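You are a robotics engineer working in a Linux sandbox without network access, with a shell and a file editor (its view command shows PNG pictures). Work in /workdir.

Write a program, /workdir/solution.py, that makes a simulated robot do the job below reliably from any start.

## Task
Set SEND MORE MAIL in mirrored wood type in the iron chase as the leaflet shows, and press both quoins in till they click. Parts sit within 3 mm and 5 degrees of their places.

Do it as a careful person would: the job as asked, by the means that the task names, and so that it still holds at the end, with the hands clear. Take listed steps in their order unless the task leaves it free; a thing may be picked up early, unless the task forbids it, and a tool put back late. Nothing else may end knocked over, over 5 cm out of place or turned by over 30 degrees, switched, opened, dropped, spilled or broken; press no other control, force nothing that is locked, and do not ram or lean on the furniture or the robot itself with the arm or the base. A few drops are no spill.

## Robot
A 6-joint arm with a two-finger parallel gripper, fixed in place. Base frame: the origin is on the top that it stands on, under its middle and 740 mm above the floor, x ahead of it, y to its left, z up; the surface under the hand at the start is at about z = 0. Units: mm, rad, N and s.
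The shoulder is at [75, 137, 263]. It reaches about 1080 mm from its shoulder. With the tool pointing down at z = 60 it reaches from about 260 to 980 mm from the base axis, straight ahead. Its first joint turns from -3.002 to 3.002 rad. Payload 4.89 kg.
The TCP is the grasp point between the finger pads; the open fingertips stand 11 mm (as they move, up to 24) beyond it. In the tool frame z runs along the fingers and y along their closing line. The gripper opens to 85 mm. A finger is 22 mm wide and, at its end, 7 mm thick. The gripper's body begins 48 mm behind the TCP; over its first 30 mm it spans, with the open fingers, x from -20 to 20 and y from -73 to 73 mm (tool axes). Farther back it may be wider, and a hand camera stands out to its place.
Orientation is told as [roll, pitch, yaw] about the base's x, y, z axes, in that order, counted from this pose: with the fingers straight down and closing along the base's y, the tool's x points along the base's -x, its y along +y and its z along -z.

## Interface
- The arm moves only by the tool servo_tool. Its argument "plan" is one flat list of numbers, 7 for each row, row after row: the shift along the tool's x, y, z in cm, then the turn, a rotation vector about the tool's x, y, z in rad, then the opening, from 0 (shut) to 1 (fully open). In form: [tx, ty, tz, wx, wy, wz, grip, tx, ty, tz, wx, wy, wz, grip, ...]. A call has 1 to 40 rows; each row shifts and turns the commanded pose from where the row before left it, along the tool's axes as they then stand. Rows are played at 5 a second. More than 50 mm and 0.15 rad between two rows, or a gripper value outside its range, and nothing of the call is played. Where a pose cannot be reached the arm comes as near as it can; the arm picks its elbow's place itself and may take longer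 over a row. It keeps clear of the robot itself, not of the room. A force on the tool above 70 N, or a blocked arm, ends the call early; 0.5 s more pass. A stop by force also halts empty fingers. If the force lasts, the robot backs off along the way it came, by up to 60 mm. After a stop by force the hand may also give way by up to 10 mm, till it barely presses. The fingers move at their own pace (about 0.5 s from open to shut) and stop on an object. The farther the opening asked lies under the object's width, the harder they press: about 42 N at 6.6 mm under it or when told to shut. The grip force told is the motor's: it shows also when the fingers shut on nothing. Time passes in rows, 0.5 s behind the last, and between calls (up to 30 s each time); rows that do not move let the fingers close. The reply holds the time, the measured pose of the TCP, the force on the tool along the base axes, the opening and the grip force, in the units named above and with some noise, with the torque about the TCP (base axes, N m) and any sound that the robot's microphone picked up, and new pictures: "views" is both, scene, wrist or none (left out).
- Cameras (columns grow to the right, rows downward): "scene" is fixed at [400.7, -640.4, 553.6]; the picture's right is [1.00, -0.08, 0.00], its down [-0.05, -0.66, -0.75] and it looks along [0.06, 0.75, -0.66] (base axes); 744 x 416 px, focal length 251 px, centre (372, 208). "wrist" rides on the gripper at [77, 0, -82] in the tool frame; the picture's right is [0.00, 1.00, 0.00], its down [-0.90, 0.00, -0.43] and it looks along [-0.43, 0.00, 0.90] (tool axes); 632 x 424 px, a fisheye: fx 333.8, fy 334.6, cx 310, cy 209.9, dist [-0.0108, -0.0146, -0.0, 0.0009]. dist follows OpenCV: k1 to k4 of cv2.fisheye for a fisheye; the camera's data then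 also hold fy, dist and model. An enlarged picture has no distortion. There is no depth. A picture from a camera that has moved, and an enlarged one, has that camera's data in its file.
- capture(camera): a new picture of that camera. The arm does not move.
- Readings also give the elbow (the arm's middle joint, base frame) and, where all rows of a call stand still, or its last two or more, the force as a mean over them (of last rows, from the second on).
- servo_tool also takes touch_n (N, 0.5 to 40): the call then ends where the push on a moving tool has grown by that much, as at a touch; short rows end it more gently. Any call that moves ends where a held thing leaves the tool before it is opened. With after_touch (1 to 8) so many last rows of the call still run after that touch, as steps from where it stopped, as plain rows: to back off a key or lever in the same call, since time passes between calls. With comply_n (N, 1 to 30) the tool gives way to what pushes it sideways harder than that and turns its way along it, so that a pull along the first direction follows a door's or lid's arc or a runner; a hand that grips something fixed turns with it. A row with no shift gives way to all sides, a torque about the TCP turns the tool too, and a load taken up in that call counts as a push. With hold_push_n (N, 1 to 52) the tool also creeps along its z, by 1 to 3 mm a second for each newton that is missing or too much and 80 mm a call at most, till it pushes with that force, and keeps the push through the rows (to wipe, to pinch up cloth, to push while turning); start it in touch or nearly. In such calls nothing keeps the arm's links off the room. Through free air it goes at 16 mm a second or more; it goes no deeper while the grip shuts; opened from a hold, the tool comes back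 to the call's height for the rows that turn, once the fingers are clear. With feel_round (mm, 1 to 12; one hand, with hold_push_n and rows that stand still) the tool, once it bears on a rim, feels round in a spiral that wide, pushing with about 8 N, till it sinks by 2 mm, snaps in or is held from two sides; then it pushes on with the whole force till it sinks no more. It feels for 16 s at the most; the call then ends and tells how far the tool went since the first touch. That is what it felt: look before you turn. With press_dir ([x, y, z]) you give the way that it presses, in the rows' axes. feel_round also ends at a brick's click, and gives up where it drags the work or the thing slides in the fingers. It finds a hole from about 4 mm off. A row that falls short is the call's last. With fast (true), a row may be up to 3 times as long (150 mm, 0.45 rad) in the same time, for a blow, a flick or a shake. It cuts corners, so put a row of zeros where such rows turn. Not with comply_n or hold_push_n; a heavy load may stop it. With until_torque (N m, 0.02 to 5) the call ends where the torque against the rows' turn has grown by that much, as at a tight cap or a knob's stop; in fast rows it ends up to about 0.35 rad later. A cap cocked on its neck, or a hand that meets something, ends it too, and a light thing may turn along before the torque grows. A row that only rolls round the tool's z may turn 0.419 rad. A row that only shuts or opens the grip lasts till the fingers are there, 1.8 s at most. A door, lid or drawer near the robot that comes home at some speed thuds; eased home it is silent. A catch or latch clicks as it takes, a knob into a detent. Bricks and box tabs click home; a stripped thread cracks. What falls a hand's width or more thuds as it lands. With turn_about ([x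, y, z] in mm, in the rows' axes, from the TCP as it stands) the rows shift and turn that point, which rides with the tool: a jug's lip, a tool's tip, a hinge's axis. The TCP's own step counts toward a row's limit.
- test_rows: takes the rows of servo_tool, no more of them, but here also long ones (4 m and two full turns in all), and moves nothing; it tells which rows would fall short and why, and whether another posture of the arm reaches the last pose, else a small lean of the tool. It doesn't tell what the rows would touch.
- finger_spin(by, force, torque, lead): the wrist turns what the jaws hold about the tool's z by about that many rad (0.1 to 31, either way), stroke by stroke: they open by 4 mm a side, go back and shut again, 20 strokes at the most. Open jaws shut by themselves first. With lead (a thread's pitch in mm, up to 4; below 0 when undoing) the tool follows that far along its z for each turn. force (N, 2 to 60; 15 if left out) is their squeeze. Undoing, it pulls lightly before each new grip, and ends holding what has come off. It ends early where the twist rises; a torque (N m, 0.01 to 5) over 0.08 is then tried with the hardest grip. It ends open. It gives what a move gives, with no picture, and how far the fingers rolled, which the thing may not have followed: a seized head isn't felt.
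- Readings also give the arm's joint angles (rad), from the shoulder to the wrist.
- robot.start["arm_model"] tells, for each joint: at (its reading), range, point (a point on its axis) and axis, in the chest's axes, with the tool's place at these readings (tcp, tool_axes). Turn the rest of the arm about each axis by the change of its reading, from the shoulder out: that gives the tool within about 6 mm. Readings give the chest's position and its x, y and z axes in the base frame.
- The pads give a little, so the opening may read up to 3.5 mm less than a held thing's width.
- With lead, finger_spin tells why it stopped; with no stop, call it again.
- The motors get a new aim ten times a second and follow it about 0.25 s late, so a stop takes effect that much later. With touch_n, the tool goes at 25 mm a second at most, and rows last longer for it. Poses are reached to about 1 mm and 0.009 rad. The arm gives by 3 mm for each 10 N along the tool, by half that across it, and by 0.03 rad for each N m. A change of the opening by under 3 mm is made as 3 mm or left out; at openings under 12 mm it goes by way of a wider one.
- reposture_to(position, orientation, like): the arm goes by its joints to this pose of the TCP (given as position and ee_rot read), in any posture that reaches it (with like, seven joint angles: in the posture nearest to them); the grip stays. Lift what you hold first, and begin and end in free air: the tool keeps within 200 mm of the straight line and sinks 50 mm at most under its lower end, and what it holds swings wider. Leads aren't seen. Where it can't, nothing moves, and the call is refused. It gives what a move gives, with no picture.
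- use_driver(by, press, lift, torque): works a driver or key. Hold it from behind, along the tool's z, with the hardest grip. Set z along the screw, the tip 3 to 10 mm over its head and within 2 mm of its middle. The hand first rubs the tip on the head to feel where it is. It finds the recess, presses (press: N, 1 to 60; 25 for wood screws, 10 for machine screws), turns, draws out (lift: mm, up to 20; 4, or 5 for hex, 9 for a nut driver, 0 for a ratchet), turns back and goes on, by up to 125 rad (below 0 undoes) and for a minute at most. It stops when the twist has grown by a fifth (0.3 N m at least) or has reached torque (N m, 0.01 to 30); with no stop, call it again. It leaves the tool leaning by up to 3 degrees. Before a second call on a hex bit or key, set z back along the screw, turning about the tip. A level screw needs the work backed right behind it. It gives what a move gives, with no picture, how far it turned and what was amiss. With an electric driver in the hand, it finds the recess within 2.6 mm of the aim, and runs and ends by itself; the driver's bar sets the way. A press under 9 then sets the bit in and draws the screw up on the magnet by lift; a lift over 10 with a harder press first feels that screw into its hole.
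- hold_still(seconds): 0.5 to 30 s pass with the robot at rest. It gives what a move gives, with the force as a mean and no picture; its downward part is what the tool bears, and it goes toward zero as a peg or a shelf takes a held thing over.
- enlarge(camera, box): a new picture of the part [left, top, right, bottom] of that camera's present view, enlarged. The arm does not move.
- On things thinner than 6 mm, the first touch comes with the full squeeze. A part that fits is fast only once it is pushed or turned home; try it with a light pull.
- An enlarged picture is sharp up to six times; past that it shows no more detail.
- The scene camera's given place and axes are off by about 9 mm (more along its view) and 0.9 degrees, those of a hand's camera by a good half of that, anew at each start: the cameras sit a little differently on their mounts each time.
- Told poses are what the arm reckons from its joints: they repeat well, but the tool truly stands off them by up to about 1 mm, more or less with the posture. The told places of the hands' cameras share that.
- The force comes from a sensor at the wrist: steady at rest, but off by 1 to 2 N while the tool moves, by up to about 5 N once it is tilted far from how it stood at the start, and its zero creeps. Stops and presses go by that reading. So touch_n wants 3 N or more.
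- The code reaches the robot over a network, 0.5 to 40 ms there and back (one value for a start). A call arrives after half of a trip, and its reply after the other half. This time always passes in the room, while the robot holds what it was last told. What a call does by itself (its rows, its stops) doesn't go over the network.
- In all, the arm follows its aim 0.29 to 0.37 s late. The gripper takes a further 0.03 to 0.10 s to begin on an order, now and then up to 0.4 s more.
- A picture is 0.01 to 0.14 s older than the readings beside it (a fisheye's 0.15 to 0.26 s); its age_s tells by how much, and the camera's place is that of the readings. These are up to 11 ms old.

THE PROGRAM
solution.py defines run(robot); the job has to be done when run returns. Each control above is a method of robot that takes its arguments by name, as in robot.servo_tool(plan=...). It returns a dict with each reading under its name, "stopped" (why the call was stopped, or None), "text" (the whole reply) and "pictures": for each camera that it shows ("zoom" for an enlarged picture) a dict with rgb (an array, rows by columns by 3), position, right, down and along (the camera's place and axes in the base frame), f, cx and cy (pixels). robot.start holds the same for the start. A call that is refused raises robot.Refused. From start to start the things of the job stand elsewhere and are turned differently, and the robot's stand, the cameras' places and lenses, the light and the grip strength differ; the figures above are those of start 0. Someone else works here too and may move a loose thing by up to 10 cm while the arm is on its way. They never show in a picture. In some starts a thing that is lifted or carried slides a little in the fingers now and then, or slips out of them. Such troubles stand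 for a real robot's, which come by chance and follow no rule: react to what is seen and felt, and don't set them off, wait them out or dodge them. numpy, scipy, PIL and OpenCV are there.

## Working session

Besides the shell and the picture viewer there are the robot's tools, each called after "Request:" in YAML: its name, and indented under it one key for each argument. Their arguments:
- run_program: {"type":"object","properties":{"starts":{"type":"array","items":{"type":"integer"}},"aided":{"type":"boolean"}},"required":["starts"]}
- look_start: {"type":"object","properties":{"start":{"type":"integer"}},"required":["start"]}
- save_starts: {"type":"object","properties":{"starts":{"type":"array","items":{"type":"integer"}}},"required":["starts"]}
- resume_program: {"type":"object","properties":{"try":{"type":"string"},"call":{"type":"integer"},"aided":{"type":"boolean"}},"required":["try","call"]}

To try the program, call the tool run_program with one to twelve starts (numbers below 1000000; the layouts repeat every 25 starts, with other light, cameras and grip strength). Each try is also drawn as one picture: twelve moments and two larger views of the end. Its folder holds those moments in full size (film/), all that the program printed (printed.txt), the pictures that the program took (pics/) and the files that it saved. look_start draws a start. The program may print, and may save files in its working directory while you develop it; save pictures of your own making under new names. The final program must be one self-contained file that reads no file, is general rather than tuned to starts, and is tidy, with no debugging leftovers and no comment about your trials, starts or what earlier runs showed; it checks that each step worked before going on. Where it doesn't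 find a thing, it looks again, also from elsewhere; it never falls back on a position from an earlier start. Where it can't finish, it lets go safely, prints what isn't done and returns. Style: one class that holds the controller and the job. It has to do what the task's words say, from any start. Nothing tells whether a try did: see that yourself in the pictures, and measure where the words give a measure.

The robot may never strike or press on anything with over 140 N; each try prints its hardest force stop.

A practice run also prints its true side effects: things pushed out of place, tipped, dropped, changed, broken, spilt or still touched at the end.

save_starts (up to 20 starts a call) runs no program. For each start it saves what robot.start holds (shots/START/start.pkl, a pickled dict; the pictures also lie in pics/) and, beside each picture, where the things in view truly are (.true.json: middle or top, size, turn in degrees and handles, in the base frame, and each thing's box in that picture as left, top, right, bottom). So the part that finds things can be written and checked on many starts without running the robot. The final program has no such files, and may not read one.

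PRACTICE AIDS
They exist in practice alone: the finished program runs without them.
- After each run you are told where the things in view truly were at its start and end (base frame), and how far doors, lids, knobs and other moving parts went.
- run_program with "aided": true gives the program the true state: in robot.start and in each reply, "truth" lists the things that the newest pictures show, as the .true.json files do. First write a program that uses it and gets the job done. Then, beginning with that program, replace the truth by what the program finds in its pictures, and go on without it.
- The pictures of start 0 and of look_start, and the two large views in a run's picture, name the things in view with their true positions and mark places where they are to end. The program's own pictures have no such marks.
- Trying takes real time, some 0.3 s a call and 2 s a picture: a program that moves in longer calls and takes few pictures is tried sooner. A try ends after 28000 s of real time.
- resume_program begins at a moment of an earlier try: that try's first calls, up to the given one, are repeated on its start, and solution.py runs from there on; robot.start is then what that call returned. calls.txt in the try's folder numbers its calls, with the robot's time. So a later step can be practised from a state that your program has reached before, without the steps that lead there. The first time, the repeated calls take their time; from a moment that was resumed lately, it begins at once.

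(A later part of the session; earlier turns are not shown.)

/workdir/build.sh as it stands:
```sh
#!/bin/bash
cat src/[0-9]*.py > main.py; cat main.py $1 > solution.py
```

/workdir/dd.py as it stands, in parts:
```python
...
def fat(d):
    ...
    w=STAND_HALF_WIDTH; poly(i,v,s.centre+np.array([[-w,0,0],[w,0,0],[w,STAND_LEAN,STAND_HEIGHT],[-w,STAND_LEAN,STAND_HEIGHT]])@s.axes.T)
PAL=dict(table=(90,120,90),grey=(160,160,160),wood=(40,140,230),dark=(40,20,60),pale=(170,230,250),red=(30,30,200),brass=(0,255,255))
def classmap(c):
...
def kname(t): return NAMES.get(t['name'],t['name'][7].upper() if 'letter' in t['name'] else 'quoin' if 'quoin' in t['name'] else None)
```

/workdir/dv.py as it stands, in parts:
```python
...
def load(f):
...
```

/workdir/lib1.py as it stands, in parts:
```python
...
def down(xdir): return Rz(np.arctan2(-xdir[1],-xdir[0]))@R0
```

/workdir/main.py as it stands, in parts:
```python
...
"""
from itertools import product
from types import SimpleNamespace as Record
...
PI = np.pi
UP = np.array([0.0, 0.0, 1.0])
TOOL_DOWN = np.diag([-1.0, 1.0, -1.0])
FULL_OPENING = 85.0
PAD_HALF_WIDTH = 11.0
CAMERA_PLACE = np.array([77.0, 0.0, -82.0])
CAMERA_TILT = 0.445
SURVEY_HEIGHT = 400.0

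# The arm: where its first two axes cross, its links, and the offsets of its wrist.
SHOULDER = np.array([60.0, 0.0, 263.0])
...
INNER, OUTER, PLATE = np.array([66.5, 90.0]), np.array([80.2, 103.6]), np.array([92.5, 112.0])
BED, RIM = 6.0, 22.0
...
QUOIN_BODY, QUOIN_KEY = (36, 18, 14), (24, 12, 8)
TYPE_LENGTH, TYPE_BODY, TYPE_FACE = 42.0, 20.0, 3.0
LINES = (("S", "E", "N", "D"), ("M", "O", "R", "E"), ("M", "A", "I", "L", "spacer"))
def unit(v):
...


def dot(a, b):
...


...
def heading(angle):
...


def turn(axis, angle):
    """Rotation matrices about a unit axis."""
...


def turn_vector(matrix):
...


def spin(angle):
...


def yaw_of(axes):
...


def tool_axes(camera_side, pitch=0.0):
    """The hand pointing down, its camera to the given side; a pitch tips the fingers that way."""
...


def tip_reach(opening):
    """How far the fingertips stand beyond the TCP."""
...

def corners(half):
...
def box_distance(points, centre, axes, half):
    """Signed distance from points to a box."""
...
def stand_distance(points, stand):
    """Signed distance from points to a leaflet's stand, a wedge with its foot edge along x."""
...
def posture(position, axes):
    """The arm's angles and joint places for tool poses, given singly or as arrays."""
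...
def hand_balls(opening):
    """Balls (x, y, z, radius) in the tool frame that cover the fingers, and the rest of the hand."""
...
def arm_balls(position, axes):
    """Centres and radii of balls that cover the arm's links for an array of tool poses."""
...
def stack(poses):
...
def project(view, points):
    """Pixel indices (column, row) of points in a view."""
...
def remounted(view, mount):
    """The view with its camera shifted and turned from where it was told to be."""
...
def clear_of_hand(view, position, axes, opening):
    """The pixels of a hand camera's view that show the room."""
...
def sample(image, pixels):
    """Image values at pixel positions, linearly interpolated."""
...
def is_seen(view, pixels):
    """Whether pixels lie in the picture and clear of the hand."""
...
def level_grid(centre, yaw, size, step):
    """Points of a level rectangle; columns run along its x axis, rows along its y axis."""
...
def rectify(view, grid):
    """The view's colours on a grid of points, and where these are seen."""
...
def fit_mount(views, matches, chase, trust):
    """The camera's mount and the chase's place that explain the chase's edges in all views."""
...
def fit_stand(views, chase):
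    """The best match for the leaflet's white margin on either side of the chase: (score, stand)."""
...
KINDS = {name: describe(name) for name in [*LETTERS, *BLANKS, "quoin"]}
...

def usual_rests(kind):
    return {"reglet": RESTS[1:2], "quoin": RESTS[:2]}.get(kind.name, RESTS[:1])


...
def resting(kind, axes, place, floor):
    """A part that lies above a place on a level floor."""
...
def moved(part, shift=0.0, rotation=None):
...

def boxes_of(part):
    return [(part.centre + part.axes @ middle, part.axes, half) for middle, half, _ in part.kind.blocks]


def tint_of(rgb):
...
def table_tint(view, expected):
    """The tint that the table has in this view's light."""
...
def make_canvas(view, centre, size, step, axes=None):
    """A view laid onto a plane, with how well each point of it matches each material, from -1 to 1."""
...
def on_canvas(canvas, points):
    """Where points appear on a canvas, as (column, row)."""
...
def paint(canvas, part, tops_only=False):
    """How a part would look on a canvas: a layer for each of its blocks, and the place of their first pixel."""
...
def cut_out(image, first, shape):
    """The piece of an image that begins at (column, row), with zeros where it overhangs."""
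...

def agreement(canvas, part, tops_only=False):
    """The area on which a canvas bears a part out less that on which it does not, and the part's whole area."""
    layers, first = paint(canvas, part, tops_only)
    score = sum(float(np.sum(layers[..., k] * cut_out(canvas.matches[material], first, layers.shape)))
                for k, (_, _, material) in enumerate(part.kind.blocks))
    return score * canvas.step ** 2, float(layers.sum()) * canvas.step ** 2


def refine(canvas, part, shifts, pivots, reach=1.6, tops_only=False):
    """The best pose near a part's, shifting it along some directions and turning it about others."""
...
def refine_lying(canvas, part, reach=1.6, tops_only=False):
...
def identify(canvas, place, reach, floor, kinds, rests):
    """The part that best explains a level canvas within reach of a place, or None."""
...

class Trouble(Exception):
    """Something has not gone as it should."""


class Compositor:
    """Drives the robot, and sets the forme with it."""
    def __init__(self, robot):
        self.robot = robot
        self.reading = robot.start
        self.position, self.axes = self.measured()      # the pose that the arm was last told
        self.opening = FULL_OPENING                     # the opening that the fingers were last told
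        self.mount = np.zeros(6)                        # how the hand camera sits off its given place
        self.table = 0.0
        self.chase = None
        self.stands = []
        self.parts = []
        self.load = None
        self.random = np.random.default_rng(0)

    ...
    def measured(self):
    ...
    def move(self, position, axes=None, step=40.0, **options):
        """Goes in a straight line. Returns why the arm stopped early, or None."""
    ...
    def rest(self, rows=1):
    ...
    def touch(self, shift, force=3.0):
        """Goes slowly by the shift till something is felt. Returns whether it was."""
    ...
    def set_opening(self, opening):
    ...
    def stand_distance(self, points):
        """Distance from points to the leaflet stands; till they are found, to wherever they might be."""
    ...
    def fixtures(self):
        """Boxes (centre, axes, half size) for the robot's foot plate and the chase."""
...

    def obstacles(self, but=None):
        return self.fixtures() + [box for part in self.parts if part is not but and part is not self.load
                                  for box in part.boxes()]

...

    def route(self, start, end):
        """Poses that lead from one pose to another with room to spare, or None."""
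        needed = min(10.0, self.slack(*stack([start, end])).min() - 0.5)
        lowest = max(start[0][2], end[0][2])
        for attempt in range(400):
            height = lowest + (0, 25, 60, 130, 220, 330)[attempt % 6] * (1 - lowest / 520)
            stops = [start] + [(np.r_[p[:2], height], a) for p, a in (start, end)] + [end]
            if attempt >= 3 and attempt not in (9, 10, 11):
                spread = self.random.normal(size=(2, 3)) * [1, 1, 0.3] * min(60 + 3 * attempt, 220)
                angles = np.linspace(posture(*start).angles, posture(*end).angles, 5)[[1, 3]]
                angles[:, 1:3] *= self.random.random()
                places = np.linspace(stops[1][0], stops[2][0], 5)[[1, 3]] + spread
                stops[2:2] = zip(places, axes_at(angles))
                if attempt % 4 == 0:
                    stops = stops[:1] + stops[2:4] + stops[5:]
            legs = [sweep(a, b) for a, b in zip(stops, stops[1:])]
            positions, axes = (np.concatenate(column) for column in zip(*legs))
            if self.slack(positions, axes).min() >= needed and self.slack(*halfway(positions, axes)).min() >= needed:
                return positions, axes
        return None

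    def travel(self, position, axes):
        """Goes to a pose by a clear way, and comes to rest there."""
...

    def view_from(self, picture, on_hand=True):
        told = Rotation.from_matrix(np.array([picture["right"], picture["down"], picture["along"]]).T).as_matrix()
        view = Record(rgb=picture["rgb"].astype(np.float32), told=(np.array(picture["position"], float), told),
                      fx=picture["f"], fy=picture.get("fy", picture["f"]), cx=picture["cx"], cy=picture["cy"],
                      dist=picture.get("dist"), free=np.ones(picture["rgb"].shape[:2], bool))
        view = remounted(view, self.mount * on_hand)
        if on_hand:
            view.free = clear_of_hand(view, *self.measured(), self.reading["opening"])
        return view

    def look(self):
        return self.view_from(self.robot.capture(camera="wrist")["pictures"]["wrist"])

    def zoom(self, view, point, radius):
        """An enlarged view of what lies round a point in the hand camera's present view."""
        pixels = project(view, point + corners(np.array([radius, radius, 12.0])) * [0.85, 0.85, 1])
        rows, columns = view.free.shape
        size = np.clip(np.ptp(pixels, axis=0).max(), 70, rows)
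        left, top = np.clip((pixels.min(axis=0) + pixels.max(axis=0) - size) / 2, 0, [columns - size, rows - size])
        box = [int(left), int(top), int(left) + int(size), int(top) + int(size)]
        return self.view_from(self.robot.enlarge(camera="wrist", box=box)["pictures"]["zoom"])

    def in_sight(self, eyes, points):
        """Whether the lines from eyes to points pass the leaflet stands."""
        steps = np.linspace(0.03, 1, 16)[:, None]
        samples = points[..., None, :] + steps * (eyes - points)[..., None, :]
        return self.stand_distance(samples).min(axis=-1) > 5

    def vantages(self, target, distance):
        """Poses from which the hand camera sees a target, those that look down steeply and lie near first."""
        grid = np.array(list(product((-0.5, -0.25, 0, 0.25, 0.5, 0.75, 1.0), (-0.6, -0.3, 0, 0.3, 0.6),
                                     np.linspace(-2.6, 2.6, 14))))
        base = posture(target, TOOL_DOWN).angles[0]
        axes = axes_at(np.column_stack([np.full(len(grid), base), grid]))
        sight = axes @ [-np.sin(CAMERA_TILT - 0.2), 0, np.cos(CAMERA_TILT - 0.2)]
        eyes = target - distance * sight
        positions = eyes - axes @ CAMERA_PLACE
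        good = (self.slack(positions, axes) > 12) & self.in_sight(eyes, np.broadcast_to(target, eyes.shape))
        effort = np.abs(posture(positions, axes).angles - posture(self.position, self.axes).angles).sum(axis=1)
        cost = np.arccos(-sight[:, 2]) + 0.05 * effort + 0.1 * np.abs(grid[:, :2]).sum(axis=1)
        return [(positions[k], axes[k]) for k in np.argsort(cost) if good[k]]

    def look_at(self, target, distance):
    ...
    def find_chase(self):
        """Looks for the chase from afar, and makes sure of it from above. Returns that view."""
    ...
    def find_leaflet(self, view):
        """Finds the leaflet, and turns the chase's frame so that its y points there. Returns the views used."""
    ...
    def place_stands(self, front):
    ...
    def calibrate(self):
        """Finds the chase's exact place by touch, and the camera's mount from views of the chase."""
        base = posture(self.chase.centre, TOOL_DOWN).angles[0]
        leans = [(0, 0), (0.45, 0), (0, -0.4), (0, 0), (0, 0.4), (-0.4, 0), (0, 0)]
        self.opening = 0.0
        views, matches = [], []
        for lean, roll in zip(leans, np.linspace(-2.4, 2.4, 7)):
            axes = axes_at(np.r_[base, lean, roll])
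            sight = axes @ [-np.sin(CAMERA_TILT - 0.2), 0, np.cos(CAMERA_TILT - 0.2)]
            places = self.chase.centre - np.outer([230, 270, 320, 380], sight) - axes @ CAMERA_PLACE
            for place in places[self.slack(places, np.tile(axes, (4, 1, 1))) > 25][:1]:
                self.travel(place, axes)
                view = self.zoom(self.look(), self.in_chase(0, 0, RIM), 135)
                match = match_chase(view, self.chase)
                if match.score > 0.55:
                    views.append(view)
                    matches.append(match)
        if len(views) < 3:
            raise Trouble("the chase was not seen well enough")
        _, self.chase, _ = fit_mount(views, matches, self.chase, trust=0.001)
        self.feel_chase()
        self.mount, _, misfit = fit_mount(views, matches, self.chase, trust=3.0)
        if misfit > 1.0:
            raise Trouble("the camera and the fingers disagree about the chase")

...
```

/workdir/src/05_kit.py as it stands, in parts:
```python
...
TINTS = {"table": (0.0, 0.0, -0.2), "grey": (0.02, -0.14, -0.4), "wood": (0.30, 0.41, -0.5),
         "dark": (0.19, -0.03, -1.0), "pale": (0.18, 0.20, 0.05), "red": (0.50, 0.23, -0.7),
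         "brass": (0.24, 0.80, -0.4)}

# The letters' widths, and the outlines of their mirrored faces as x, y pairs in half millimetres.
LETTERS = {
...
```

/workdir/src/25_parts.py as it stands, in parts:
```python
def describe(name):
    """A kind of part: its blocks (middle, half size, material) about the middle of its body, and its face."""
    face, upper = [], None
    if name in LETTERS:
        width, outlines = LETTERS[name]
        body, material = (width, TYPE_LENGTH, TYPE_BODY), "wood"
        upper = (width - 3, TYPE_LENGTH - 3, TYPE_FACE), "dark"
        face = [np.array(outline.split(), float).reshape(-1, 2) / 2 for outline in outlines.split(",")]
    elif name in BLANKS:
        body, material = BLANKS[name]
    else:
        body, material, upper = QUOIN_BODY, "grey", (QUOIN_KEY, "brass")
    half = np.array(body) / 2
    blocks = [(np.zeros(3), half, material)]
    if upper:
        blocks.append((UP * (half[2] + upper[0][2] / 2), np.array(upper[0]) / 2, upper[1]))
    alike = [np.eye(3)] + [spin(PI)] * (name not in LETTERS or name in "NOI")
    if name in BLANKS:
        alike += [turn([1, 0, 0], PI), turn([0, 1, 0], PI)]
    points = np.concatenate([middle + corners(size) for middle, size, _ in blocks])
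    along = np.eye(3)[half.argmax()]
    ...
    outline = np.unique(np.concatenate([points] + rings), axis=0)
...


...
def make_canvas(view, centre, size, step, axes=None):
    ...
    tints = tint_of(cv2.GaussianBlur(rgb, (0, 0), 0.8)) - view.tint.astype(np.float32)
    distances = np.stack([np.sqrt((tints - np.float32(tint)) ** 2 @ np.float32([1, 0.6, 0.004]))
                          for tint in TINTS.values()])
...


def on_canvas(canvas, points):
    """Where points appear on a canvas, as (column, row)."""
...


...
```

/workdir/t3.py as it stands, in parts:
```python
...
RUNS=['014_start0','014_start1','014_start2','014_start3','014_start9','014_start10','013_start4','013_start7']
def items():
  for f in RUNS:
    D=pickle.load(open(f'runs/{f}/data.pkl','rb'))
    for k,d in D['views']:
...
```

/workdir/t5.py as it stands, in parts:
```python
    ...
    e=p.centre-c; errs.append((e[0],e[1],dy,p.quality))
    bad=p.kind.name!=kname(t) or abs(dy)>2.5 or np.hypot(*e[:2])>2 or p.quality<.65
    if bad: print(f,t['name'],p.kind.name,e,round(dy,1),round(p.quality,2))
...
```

View /workdir/v/a.png

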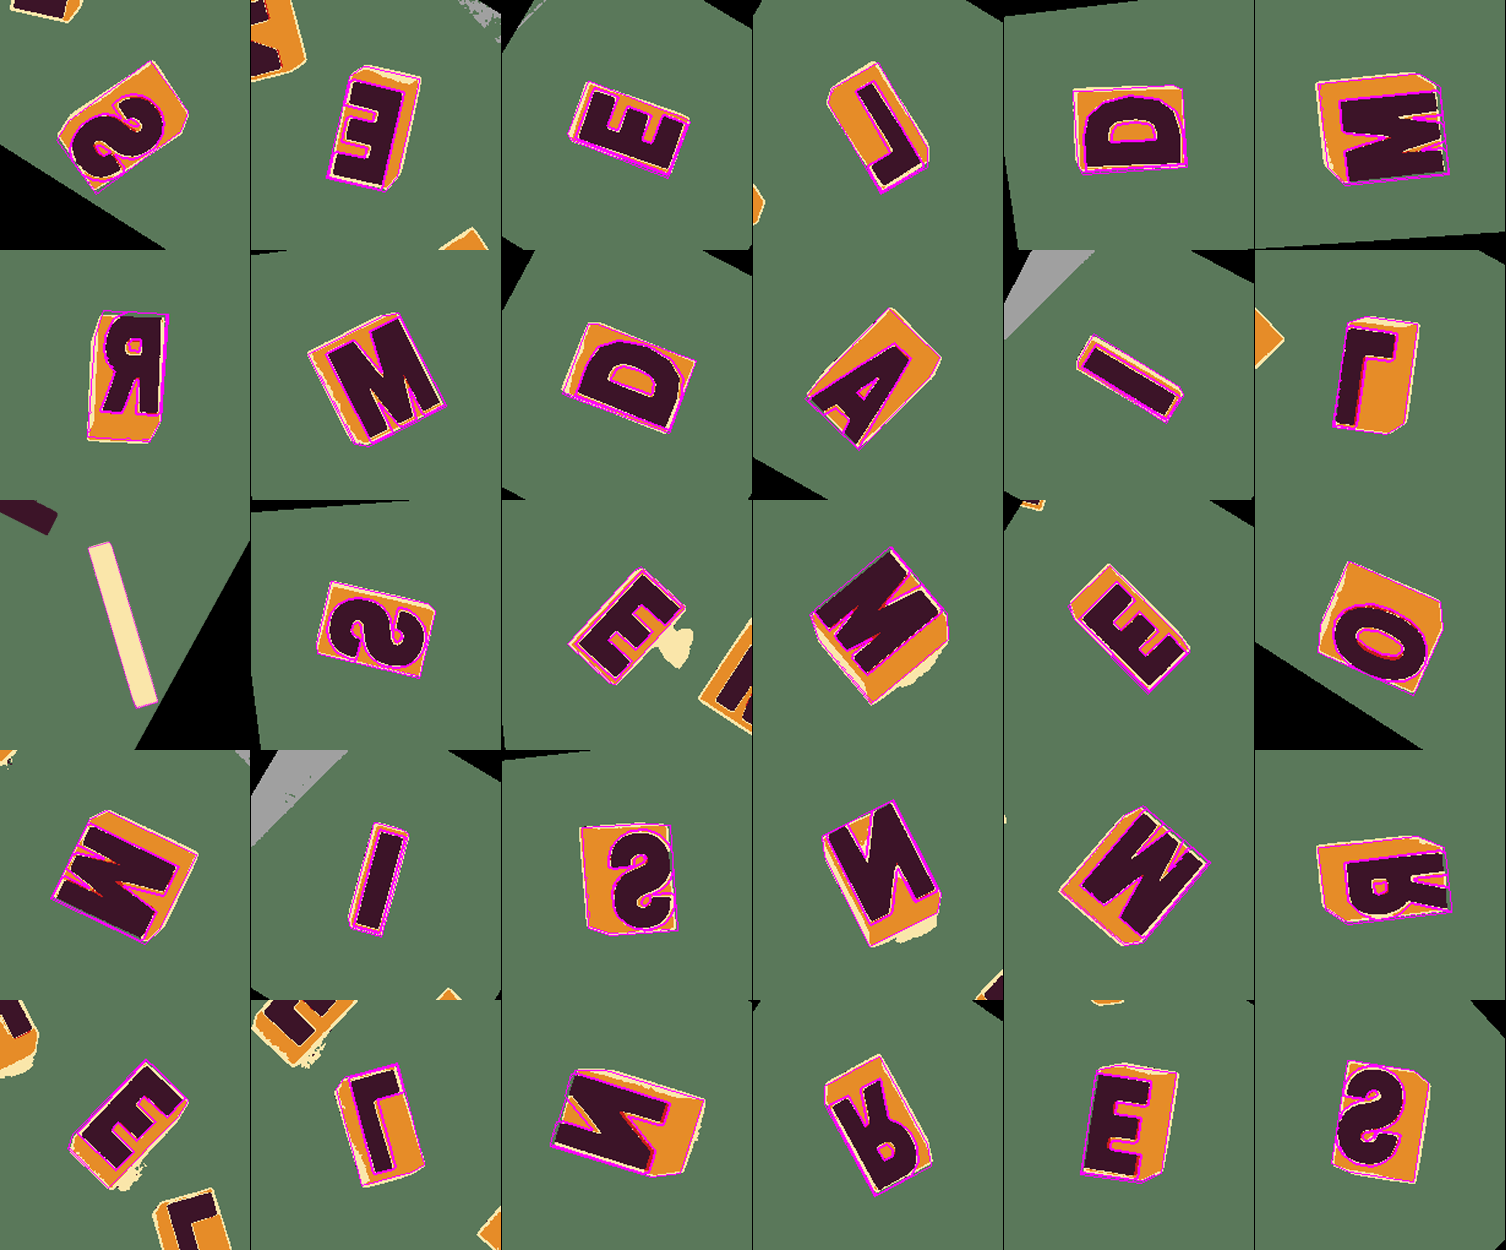

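```bash
cd /workdir; cat > t6.py <<'E'
from t3 import *
A={'ink':[],'wood':[]}
for f,v,t in items():
    if 'letter' not in t['name']: continue
    v.tint=table_tint(v,np.array([-.03,.11,4.9])); c=np.array(t['centre'],float)
    cv=make_canvas(v,np.r_[c[:2],12],100,.5); cv.matches['dark']=np.maximum(cv.matches['dark'],cv.matches['grey'])
    p=refine_lying(cv,resting(KINDS[kname(t)],spin(np.radians(t['yaw'])),c,0),3.2)
    span=(np.arange(200)-100)*.5; rgb,_=rectify(v,np.r_[c[:2],12]+span[:,None]*[1,0,0]+span[:,None,None]*np.array([0,1,0])); x=tint_of(cv2.GaussianBlur(rgb,(0,0),.8))-v.tint
    l,fi=paint(cv,p); x=cut_out(x.astype(np.float32),fi,l.shape)
    for k,n in enumerate(('wood','ink')):
        m=cv2.erode(l[...,k],np.ones((4,4)))>.9
        if m.sum()>5: A[n].append(x[m][np.random.randint(m.sum(),size=60)])
    m=np.median(A['ink'][-1],0)
    if m[0]<.13: print(f,kname(t),m)
for n,a in A.items():
    a=np.concatenate(a).astype(np.float32); _,lab,cen=cv2.kmeans(a*np.float32([1,1,.1]),5,None,(3,50,1e-4),3,2); print(n,'\n',np.c_[cen/[1,1,.1],np.bincount(lab[:,0])/len(a)])
D=pickle.load(open('runs/014_start0/data.pkl','rb')); ims=[]
for f in RUNS:
    D=pickle.load(open(f'runs/{f}/data.pkl','rb'))
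    for k,d in D['views']:
        if k!='zoom': continue
        v=fat(d); v.tint=table_tint(v,np.array([-.03,.11,4.9])); x=tint_of(cv2.GaussianBlur(v.rgb,(0,0),2))-v.tint
        m=cv2.erode(((x[...,1]>.6)&(x[...,0]<.36)&v.free).astype(np.uint8),np.ones((7,7)))>0
        if m.sum()>150:
            r,c=np.median(np.argwhere(m),0).astype(int); s=cv2.erode(((x[...,1]<-.06)&(x[...,0]<.1)).astype(np.uint8),np.ones((7,7)))>0; w=np.zeros_like(s); w[max(0,r-50):r+50,max(0,c-50):c+50]=1
            print(f,np.median(x[m],0),np.median(x[s&w],0) if (s&w).any() else None)
E
python3 t6.py
```

```text
014_start0 A [ 0.13 -0.07 -0.76]
014_start3 M [ 0.12 -0.06 -0.64]
014_start9 E [ 0.1  -0.05 -0.31]
014_start9 M [ 0.12 -0.06 -0.62]
014_start9 I [ 0.11 -0.05 -0.55]
014_start10 D [ 0.13 -0.1  -0.72]
013_start4 D [ 0.09 -0.05 -0.36]
013_start7 S [ 0.11 -0.08 -0.73]
013_start7 E [ 0.09 -0.08 -0.55]
ink 
 [[ 0.23 -0.05 -1.19  0.4 ]
 [ 0.12 -0.06 -0.69  0.17]
 [ 0.31  0.25 -0.87  0.03]
 [ 0.25  0.08 -1.01  0.06]
 [ 0.19 -0.06 -1.05  0.34]]
wood 
 [[ 0.23  0.26 -0.51  0.08]
 [ 0.3   0.39 -0.45  0.4 ]
 [ 0.27  0.34 -0.54  0.23]
 [ 0.32  0.45 -0.53  0.28]
 [ 0.1   0.1  -0.29  0.01]]
014_start0 [ 0.28  0.67 -0.4 ] [ 0.03 -0.09 -0.38]
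014_start0 [ 0.29  0.68 -0.49] [ 0.04 -0.08 -0.49]
014_start1 [ 0.29  0.69 -0.64] [ 0.04 -0.08 -0.59]
014_start2 [ 0.29  0.69 -0.43] [ 0.03 -0.09 -0.38]
014_start9 [ 0.29  0.69 -0.43] [ 0.05 -0.08 -0.44]
014_start10 [ 0.29  0.68 -0.37] [ 0.04 -0.09 -0.35]
014_start10 [ 0.27  0.66 -0.15] [ 0.03 -0.11 -0.14]
013_start4 [ 0.29  0.69 -0.44] [ 0.04 -0.08 -0.41]
```

```bash
cd /workdir; python3 - <<'E'
s=open('src/05_kit.py').read()
a=s.index('TINTS = '); b=s.index("# The letters' widths")
s=s[:a]+'''TINTS = {"table": [(0.0, 0.0, -0.2), (0.05, 0.08, -0.7)], "grey": [(0.03, -0.10, -0.4)],
         "wood": [(0.31, 0.43, -0.5), (0.26, 0.31, -0.7)], "dark": [(0.22, -0.02, -1.1), (0.12, -0.06, -0.7)],
         "pale": [(0.18, 0.20, 0.05)], "red": [(0.50, 0.23, -0.7)], "brass": [(0.28, 0.68, -0.4)]}

'''+s[b:]
open('src/05_kit.py','w').write(s)
s=open('src/25_parts.py').read()
s=s.replace('''TYPE_FACE), "dark"''','''TYPE_FACE), "ink"''')
a=s.index('    distances = np.stack('); b=s.index('def on_canvas')
s=s[:a]+'''    distances = np.stack([np.min([(tints - np.float32(tint)) ** 2 @ np.float32([1, 0.6, 0.004]) for tint in samples], 0)
                          for samples in TINTS.values()]) ** 0.5
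    nearest, second = np.partition(distances, 1, axis=0)[:2]
    margins = np.clip((np.where(distances == nearest, second, nearest) - distances) / 0.03, -1, 1)
    matches = dict(zip(TINTS, margins))
    matches["ink"] = np.maximum(matches["dark"], np.minimum(matches["grey"] + 1, 0.4) - (matches["grey"] < -0.9) * 1.1)
    matches["wood"] = np.maximum(matches["wood"], np.minimum(matches["pale"], 0.0))
    return Record(eye=view.position, corner=centre + span[0] * (axes[:, 0] + axes[:, 1]), axes=axes, step=step,
                  seen=seen, matches={name: (match * seen).astype(np.float32) for name, match in matches.items()})


'''+s[b:]
s=s.replace('''np.maximum(matches["dark"], np.minimum(matches["grey"] + 1, 0.4) - (matches["grey"] < -0.9) * 1.1)''','''np.where(np.maximum(matches["dark"], matches["grey"]) > 0, matches["dark"].clip(0.4), matches["dark"])''')
open('src/25_parts.py','w').write(s)
s=open('t5.py').read()
s=s.replace("or abs(dy)>2.5 or np.hypot(*e[:2])>2 or p.quality<.65","or abs(dy)>2.5 or p.quality<.55").replace("+60,.5)","+60,float(sys.argv[1]))").replace("from t3 import *","from t3 import *\nimport sys")
open('t5.py','w').write(s)
s=open('dd.py').read().replace("brass=(0,255,255))","brass=(0,255,255),ink=(40,20,60))")
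open('dd.py','w').write(s)
E
./build.sh; python3 t5.py .5 & python3 t5.py .3 > /tmp/o; wait; cat /tmp/o
```

```text
014_start9 letter e block E [ 0.93  1.52 -2.  ] 2.7 0.62
014_start9 letter m block M [ 2.29  1.59 -2.  ] 2.6 0.7
013_start7 letter e block E [-0.34  0.67 -2.  ] -0.8 0.55
122 0.33497828342875496 [0.82 1.03 0.55 0.74] [2.91 2.9  1.66 0.91] 0.5477311195023662
122 0.37458499142381013 [0.79 1.05 0.54 0.77] [2.84 2.89 1.36 0.93] 0.5768461561369363
```

```bash
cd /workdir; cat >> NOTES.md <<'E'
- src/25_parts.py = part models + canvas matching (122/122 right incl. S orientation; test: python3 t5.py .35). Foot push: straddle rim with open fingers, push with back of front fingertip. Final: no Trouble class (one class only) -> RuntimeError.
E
python3 - <<'E'
s=open('src/30_class.py').read()
s=s.replace('''class Trouble(Exception):
    """Something has not gone as it should."""


''','').replace('Trouble(','RuntimeError(')
s=s.replace('''        self.parts = []
        self.load = None
''','''        self.tint = None                                # the table's tint
        self.lens = None                                # the hand camera's data, in the tool's frame
        self.loose = []                                 # the parts that are known to lie about
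        self.forme = {}                                 # the parts that are set, by the number of their slot
        self.held = None                                # the part in the hand, in the tool's frame
        self.spread = []                                # places where parts have lain on the table
''')
a=s.index('    def obstacles'); b=s.index('    def route')
s=s[:a]+'''    def obstacles(self):
        return self.fixtures() + [box for part in self.loose + list(self.forme.values()) for box in boxes_of(part)]

    def slack(self, positions, axes, opening=None, laden=True):
        """For each pose, the room that the arm, the hand and what it holds have to spare."""
        fingers, body = hand_balls(self.opening if opening is None else opening)
        balls = [fingers + [0, 0, 0, 0.5], body + [0, 0, 0, 3]]
        if laden and self.held is not None:
            outline = self.held.centre + self.held.kind.outline @ self.held.axes.T
            balls.append(np.c_[outline, np.full(len(outline), 2.0)])
        balls = np.concatenate(balls)
        links, link_radii, works = arm_balls(positions, axes)
        centres = np.concatenate([positions[:, None] + balls[:, :3] @ axes.transpose(0, 2, 1), links], axis=1)
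        radii = np.r_[balls[:, 3], link_radii + 2]
        gap = np.minimum(centres[..., 2] - self.table, self.stand_distance(centres) - 3)
        low = centres[..., 2] - radii < 160
        points, nearest = centres[low], gap[low]
        for centre, box_axes, half in self.obstacles():
            near = np.abs(points - centre).max(axis=1) < np.linalg.norm(half) + 90
            nearest[near] = np.minimum(nearest[near], box_distance(points[near], centre, box_axes, half))
        gap[low] = nearest
        return np.where(works, (gap - radii).min(axis=1), -100.0)

'''+s[b:]
open('src/30_class.py','w').write(s)

s=open('src/40_survey.py').read().replace('Trouble(','RuntimeError(')
a=s.index('    def view_from'); b=s.index('    def in_sight')
s=s[:a]+'''    def view_from(self, picture, on_hand=True):
        told = Rotation.from_matrix(np.array([picture["right"], picture["down"], picture["along"]]).T).as_matrix()
        view = Record(rgb=picture["rgb"].astype(np.float32), told=(np.array(picture["position"], float), told),
                      fx=picture["f"], fy=picture.get("fy", picture["f"]), cx=picture["cx"], cy=picture["cy"],
                      dist=picture.get("dist"), free=np.ones(picture["rgb"].shape[:2], bool))
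        view = remounted(view, self.mount * on_hand)
        if on_hand:
            position, axes = self.measured()
            view.free = clear_of_hand(view, position, axes, self.reading["opening"])
            if view.dist is not None:
                self.lens = Record(**{**vars(view), "told": ((view.told[0] - position) @ axes, axes.T @ told)})
        if self.tint is not None:
            view.tint = table_tint(view, self.tint)
        return view

    def look(self):
        return self.view_from(self.robot.capture(camera="wrist")["pictures"]["wrist"])

    def zoom(self, points, margin):
        """An enlarged view from the hand camera of some points and a margin round them."""
        position, axes = self.measured()
        lens = remounted(self.lens, self.mount)
        ring = margin * heading(np.arange(8) * PI / 4)
        pixels = project(lens, ((points[:, None] + ring).reshape(-1, 3) - position) @ axes)
        shape = np.array(lens.free.shape[::-1])
        size = np.clip(np.ptp(pixels, axis=0).max(), 70, shape).astype(int)
        corner = np.clip((pixels.min(axis=0) + pixels.max(axis=0) - size) / 2, 0, shape - size).astype(int)
        reply = self.robot.enlarge(camera="wrist", box=[*corner.tolist(), *(corner + size).tolist()])
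        return self.view_from(reply["pictures"]["zoom"])

'''+s[b:]
s=s.replace("self.zoom(self.look(), self.in_chase(0, 0, RIM), 135)","self.zoom(self.in_chase(0, 0, BED) + corners(np.r_[OUTER, 10]) @ self.chase.axes.T, 20)")
s=s.replace("base = posture(target, TOOL_DOWN).angles[0]","base = posture(unit(target * [1, 1, 0]) * max(np.linalg.norm(target), 400), TOOL_DOWN).angles[0]")
s=s.replace("product((-0.5, -0.25, 0,","product((-0.75, -0.5, -0.25, 0,")
s=s.replace('''        _, self.chase, _ = fit_mount(views, matches, self.chase, trust=0.001)
''','''        _, self.chase, _ = fit_mount(views, matches, self.chase, trust=0.001)
''')
s+='''    def survey(self):
        """Finds the chase, the leaflet and the parts."""
        above = self.find_chase()
        views = self.find_leaflet(above)
        self.calibrate()
        views = [remounted(view, self.mount) for view in views]
        self.place_stands(fit_stand(views, self.chase)[1])
        angles = np.linspace(PI, 2 * PI, 60)
        ring = self.chase.centre + np.concatenate([r * heading(angles) for r in (150, 180, 210)]) @ self.chase.axes.T
        pixels = project(above, ring)
        self.tint = np.median(tint_of(sample(cv2.blur(above.rgb, (5, 5)), pixels[is_seen(above, pixels)])), axis=0)
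        self.search(self.chase.centre, lambda: not self.missing(), usual_rests)

    # ------------------------------------------------------------------ finding the parts

    def missing(self):
        """The kinds of which fewer parts are known than the forme takes."""
        known = Counter(part.kind.name for part in self.loose + list(self.forme.values()))
        return [KINDS[name] for name in Counter(slot.kind.name for slot in SLOTS) - known]

    def search(self, around, is_done, rests):
        """Looks over the table view by view, beginning round a place, till the search is done."""
        spots = level_grid(self.in_chase(0, -20, 15), yaw_of(self.chase.axes), (1450, 900), 50).reshape(-1, 3)
        radius = np.linalg.norm(spots, axis=1)
        spots = spots[(radius > 190) & (radius < 1220) & (self.stand_distance(spots) > 15)]
        worth = np.exp(-np.linalg.norm(spots - around, axis=1) / 200)
        nearness = np.exp(-(np.linalg.norm(spots[:, None] - spots, axis=-1) / 200) ** 2)
        self.opening = FULL_OPENING
        for _ in range(24):
            if is_done() or worth.max() < 0.015:
                return
            target = np.argmax(np.where(worth > 0, nearness @ worth, 0))
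            worth[nearness[target] > 0.9] = 0
            try:
                view = self.look_at(spots[target], 430)
            except RuntimeError:
                continue
            self.scan(view, rests)
            patches = spots[:, None] + 55 * heading(np.arange(4) * PI / 2)
            steep = np.linalg.norm((spots - view.position)[:, :2], axis=1) < 0.95 * view.position[2]
            worth[is_seen(view, project(view, patches)).all(axis=1) & steep
                  & self.in_sight(np.broadcast_to(view.position, spots.shape), spots)] = 0

    def shows(self, view, part):
        """Whether a view holds the whole of a part."""
        points = part.centre + (part.kind.outline + 4 * np.sign(part.kind.outline) * (np.abs(part.axes[2]) < 0.7)) @ part.axes.T
        eyes = np.broadcast_to(view.position, points.shape)
        return is_seen(view, project(view, points)).all() and self.in_sight(eyes, points + 8 * UP).all()

    def scan(self, view, rests=all_rests):
        """Forgets the loose parts that a view shows to be gone, and identifies whatever it shows that is new."""
        height = view.position[2] - self.table
        canvas = make_canvas(view, np.r_[view.position[:2], self.table + 10], 2.8 * height, max(1.0, height / 240))
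        coloured = np.max([canvas.matches[name] for name in ("wood", "pale", "red", "brass", "dark")], axis=0) > 0
        for part in list(self.loose):
            if self.shows(view, part) and np.linalg.norm((part.centre - view.position)[:2]) < 1.1 * height:
                covered = silhouette(canvas, part, 0)
                if (coloured & covered).sum() < (0.08 if part.kind.name == "quoin" else 0.4) * covered.sum():
                    self.forget(part)
        new = coloured & self.searchable(canvas)
        for part in self.loose + list(self.forme.values()):
            new &= ~silhouette(canvas, part, 3 + height / 120)
        new = cv2.morphologyEx(new.astype(np.uint8), cv2.MORPH_OPEN, np.ones((int(5 / canvas.step),) * 2))
        _, _, blobs, _ = cv2.connectedComponentsWithStats(new)
        for column, row, width, depth, area in blobs[1:]:
            if 70 < area * canvas.step ** 2 < 9000:
                half = np.array([width, depth, 0]) * canvas.step / 2
                self.examine(canvas.corner + np.array([column, row, 0]) * canvas.step + half, half, rests)

    def searchable(self, canvas):
        """The places of a canvas where parts may lie: on the table and not behind the leaflet."""
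        span = (np.arange(len(canvas.seen)) * canvas.step)[4::8]
        points = canvas.corner + span[:, None] * [1, 0, 0] + span[:, None, None] * np.array([0, 1, 0])
        local = (points - self.chase.centre) @ self.chase.axes
        clear = self.in_sight(np.broadcast_to(canvas.eye, points.shape), points + 8 * UP) & (local[..., 1] < 480)
        clear &= np.linalg.norm((points - canvas.eye)[..., :2], axis=-1) < 1.4 * canvas.eye[2]
        in_chase = (np.abs(local[..., :2]) < PLATE + 12).all(axis=-1)
        clear, in_chase = (cv2.resize(mask.astype(np.uint8), canvas.seen.shape) > 0 for mask in (clear, in_chase))
        top = ((canvas.matches["table"] > 0.3) | in_chase) & clear
        _, labels, blobs, _ = cv2.connectedComponentsWithStats(cv2.erode(top.astype(np.uint8), np.ones((5, 5))))
        table = np.zeros(top.shape, np.uint8)
        if len(blobs) > 1:
            largest = labels == 1 + blobs[1:, 4].argmax()
            cv2.fillConvexPoly(table, cv2.convexHull(cv2.findNonZero(largest.astype(np.uint8))), 1)
        return clear & (table > 0) & ~(in_chase & (canvas.matches["dark"] > 0) & (canvas.matches["grey"] > -1))

    def examine(self, place, half, rests):
        """Identifies the parts in a patch of the table from an enlarged view."""
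        view = self.zoom(place + corners(half), 32)
        canvas = make_canvas(view, place, 2 * half.max() + 90, FINE_STEP)
        for part in self.forme.values():
            erase(canvas, part)
        local = np.abs((place - self.chase.centre) @ self.chase.axes)[:2]
        floors = [BED] * bool((local < INNER).all()) + [0.0] * bool((local > OUTER).any())
        floors += [RIM, BED + TYPE_BODY + TYPE_FACE] * bool((local < OUTER + 5).all())
        for _ in range(3):
            choices = [(KINDS.values(), usual_rests, floors[0]), *((self.missing(), rests, floor) for floor in floors)]
            found = [identify(canvas, place, max(18.0, half.max() - 8), self.table + floor, kinds, ways)
                     for kinds, ways, floor in choices[:len(choices) if rests is all_rests else 1]]
            part = max(filter(None, found), key=lambda part: part.score, default=None)
            if part is None or part.quality < 0.5:
                return
            if self.shows(view, part):
                self.note(part)
            erase(canvas, part)

    def forget(self, part):
        self.loose = [other for other in self.loose if other is not part]

    def note(self, part):
        """Takes a part into the list of loose ones, in place of any that it overlaps."""
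        inner = part.centre + 0.7 * np.vstack([part.kind.outline, np.zeros(3)]) @ part.axes.T
        self.loose = [other for other in self.loose if box_distance(inner, *boxes_of(other)[0]).min() > 0] + [part]
        self.spread.append(part.centre[:2])

    def look_again(self, part):
        """The part as it lies now, seen from close by; None if it is no longer there."""
        view = self.zoom(part.centre + part.kind.corners @ part.axes.T, 14)
        canvas = make_canvas(view, part.centre, 2 * part.kind.radius + 70, FINE_STEP)
        found = refine_lying(canvas, part, reach=3.2)
        if part.kind.name == "S":
            found = max(found, refine_lying(canvas, moved(found, rotation=spin(PI)), 0.8), key=lambda way: way.score)
        self.forget(part)
        if found.quality > 0.5 and np.linalg.norm(found.centre - part.centre) < 12:
            self.note(found)
            return found
        self.scan(self.look())
        return None

'''
open('src/40_survey.py','w').write(s)

s=open('src/25_parts.py').read()
s=s.replace('''def agreement(''','''def silhouette(canvas, part, margin):
    """The places of a canvas that a part covers, with a margin round it."""
    mask = np.zeros(canvas.seen.shape, np.uint8)
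    outline = on_canvas(canvas, part.centre + part.kind.corners @ part.axes.T)
    hull = cv2.convexHull(np.rint(np.clip(outline, -5000, 5000)).astype(np.int32))
    cv2.fillConvexPoly(mask, hull, 1)
    cv2.polylines(mask, [hull], True, 1, 1 + int(2 * margin / canvas.step))
    return mask > 0


def erase(canvas, part):
    covered = silhouette(canvas, part, 0.5)
    for match in canvas.matches.values():
        match[covered] = -0.5


def agreement(''')
s=s.replace('''def usual_rests(kind):''','''def lay_out():
    """The slots of the forme in the leaflet's order: the kind of part, and its middle in the chase's frame."""
    slots, top = [], INNER[1]

    def add(name, x, y):
        slots.append(Record(number=len(slots), kind=KINDS[name], centre=np.array([x, y, BED + KINDS[name].half[2]])))

    for names in (LINES[0], ["reglet"], LINES[1], ["reglet"], LINES[2]):
        right = INNER[0]
        for name in names:
            add(name, right - KINDS[name].half[0], top - KINDS[name].half[1])
            right -= 2 * KINDS[name].half[0]
        top -= 2 * KINDS[names[0]].half[1]
    add("side strip", right - KINDS["side strip"].half[0], INNER[1] - KINDS["side strip"].half[1])
    add("foot strip", 0.0, top - KINDS["foot strip"].half[1])
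    top -= 2 * KINDS["foot strip"].half[1]
    for sign in (1, -1):
        add("quoin", sign * INNER[0] / 2, (top - INNER[1]) / 2)
    return slots


SLOTS = lay_out()


def flips_needed(kind, up, depth=3):
    """How many quarter turns in the hand bring a part upright, given its axis that points up."""
    if any((alike @ up)[2] > 0.9 for alike in kind.alike):
        return 0
    if depth == 0:
        return 9
    closings = [axis for axis, half in zip(np.eye(3), kind.half) if abs(axis @ up) < 0.5 and half < 30]
    return 1 + min(flips_needed(kind, sign * np.cross(axis, up), depth - 1) for axis in closings for sign in (1, -1))


def usual_rests(kind):''')
open('src/25_parts.py','w').write(s)
s=open('src/00_head.py').read()
s=s.replace("from itertools import product","from collections import Counter\nfrom itertools import product").replace("SURVEY_HEIGHT = 400.0\n","SURVEY_HEIGHT = 400.0\nFINE_STEP = 0.35\n")
open('src/00_head.py','w').write(s)
E
cat > src/50_handle.py <<'E'
    # ------------------------------------------------------------------ choosing grips

    def approachable(self, grips):
        """Those of the grips that the open hand can reach and lift from, the best first."""
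        kept = []
        for opening in {grip.opening for grip in grips}:
            group = [grip for grip in grips if grip.opening == opening]
            positions, axes = stack([(grip.position, grip.axes) for grip in group])
            fingers = axes[..., 2]
            room = np.min([self.slack(positions + shift, axes, opening, laden=False) - needed for shift, needed in
                           ((0, 0), (-20 * fingers, 0), (-HOVER * fingers, 3), (LIFT * UP, 1))], axis=0)
            effort = np.abs(posture(positions, axes).angles[:, 3] - posture(self.position, self.axes).angles[3])
            kept += [(grip.cost + 0.03 * turning, grip) for grip, spare, turning in zip(group, room, effort) if spare >= 0]
        return [grip for _, grip in sorted(kept, key=lambda entry: entry[0])]

    def setting_grips(self, part, slot):
        """The upright grips by which a part can go straight into its slot."""
        way, grips = setting_way(slot.kind), []
        for alike, sign, spare in product(part.kind.alike, (1, -1), (14, 7)):
            axes = part.axes @ alike
            if axes[2, 2] > 0.9:
                local = tool_axes(sign * np.eye(3)[1 - way.closing])
                offset = way.tips + tip_reach(way.width) * UP
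                grips.append(Record(position=part.centre + axes @ offset, axes=axes @ local, width=way.width,
                                    opening=max(way.width, 2 * part.kind.half[way.closing]) + spare, part_axes=axes,
                                    cost=1 / spare, end=(self.in_chase(*(slot.centre + offset + [0, -way.short, 26])),
                                                         self.chase.axes @ local)))
        if not grips:
            return []
        ends = stack([grip.end for grip in grips])
        starts = stack([(grip.position, grip.axes) for grip in grips])
        room = np.minimum(self.slack(*ends, way.width + 6), 30 + self.slack(ends[0] - 26 * UP, ends[1], 0.0))
        for grip, turning in zip(grips, np.abs(posture(*ends).angles - posture(*starts).angles)[:, 3]):
            grip.cost += 0.03 * turning
        return self.approachable([grip for grip, spare in zip(grips, room) if spare > 0])

    def shifting_grips(self, part, flip):
        """Grips by which a part can be laid down elsewhere, as it lies or a quarter turn nearer to upright."""
        kind, grips = part.kind, []
        floor = part.centre[2] + (kind.corners @ part.axes[2]).min()
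        pad = np.array([(x, 0, -back) for x in np.linspace(-10, 10, 9) for back in np.arange(1.0, 30, 2.5)])
        pitches = np.radians([45, 55, 62, 38, -38] if flip else [0, 12, 25, 38, 50, 60, -15, -30])
        for closing, sign, pitch in product(range(3), (1, -1), pitches):
            width = 2 * kind.half[closing]
            if abs(part.axes[2, closing]) > 0.5 or width > 60:
                continue
            side = np.cross(UP, sign * part.axes[:, closing])
            axes, end_pitch = tool_axes(side, pitch), pitch - flip * np.sign(pitch) * PI / 2
            up = part.axes.T @ axes @ tool_axes(side, end_pitch)[2]
            if flip and flips_needed(kind, up) >= flips_needed(kind, part.axes[2]):
                continue
            balls = np.concatenate(hand_balls(width))
            length, height = np.abs(side @ part.axes) @ kind.half, np.abs(part.axes[2]) @ kind.half
            lowest = floor + TIP_CLEARANCE + PAD_HALF_WIDTH * abs(np.sin(pitch))
            heights = np.r_[lowest + np.array([0, 4, 8]), part.centre[2] + np.array([-8, 10, 30])[:3 * (height > 30)]]
            for along, tip_height in product(np.linspace(-length, length, 9 if length > 30 else 13), heights):
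                tip = np.r_[(part.centre + along * side)[:2], tip_height]
                touching = (tip + pad @ axes.T - part.centre) @ part.axes
                touching = touching[(np.abs(touching) < kind.half).all(axis=1)]
                position = tip - tip_reach(width) * axes[:, 2]
                clearance = ((position + balls[:, :3] @ axes.T - part.centre) @ part.axes @ up - balls[:, 3]).min()
                if len(touching) >= 5 and clearance > (kind.corners @ up).min() + TIP_CLEARANCE - 0.4:
                    cost = (6 / len(touching) + np.linalg.norm(touching.mean(axis=0)) / 50 + 0.6 * (pitch < 0)
                            + 0.8 * max(abs(pitch), abs(end_pitch)))
                    grips += [Record(position=position, axes=axes, width=width, opening=width + spare,
                                     part_axes=part.axes, end_pitch=end_pitch, cost=cost + 3 / spare) for spare in (14, 8)]
        return self.approachable(grips)

    def next_grips(self, part, slot):
        """The grips that bring a part nearer to being set."""
        if flips_needed(part.kind, part.axes[2]):
            return self.shifting_grips(part, flip=True)
        return self.setting_grips(part, slot)

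    def landing(self, held, grip, near, slot):
        """A hand pose that lays a held part on a free spot of the table from where it can go on, or None."""
        outline = cv2.convexHull(np.float32(self.spread + [self.chase.centre[:2]]))
        spots = level_grid(self.chase.centre, yaw_of(self.chase.axes), (1000, 700), 35).reshape(-1, 3)
        spots = spots[[cv2.pointPolygonTest(outline, (x, y), True) > 10 for x, y, _ in spots]]
        room = np.min([box_distance(spots, *box) for box in self.obstacles()] + [self.stand_distance(spots)], axis=0)
        cost = (np.linalg.norm(spots - near, axis=1) / 6 + np.linalg.norm(spots - self.chase.centre, axis=1) / 6
                + np.abs(np.linalg.norm(spots, axis=1) - 640) / 3 - 2 * room.clip(max=110))
        axes = np.array([tool_axes(heading(yaw), grip.end_pitch) for yaw in np.arange(16) * PI / 8])
        for spot in [spots[k] for k in np.argsort(cost) if room[k] > 35][:25]:
            lying = [resting(held.kind, levelled(tool @ held.axes), spot, self.table) for tool in axes]
            positions = np.array([part.centre for part in lying]) - axes @ held.centre
            spare = np.min([self.slack(positions + shift, axes, grip.width + 14, laden=False) - needed for shift, needed in
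                            ((6 * UP, 5), (-HOVER * axes[..., 2], 8), (LIFT * UP, 8))], axis=0)
            angles = posture(positions, axes).angles
            effort = np.abs(angles - posture(grip.position, grip.axes).angles) @ [1, 1, 1, 1] + np.abs(angles[:, 2])
            for k in [k for k in np.argsort(effort) if spare[k] > 0][:5]:
                points = lying[k].centre + held.kind.outline @ lying[k].axes.T
                if min(box_distance(points, *box).min() for box in self.obstacles()) > 15 and self.next_grips(lying[k], slot):
                    return positions[k], axes[k]
        return None

    def choose_grip(self, part, slot):
        """The grip to take a part by, with the pose to lay it down in unless it can go straight into its slot."""
        upright = not flips_needed(part.kind, part.axes[2])
        for grip in self.setting_grips(part, slot)[:1] if upright else []:
            return Record(**vars(grip), landing=None)
        for flip in (True, False)[upright:]:
            for grip in self.shifting_grips(part, flip)[:12:4]:
                others, self.loose = self.loose, [other for other in self.loose if other is not part]
                landing = self.landing(in_hand(part, grip), grip, part.centre, slot)
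                self.loose = others
                if landing is not None:
                    return Record(**vars(grip), landing=landing)
        return None

    # ------------------------------------------------------------------ handling parts

    def pick(self, part, grip):
        """Goes over a part, looks at it again, and lifts it. Returns the grip as made, or None if it is gone."""
        self.opening = grip.opening
        self.travel(grip.position - HOVER * grip.axes[:, 2], grip.axes)
        found = self.look_again(part)
        if found is None:
            return None
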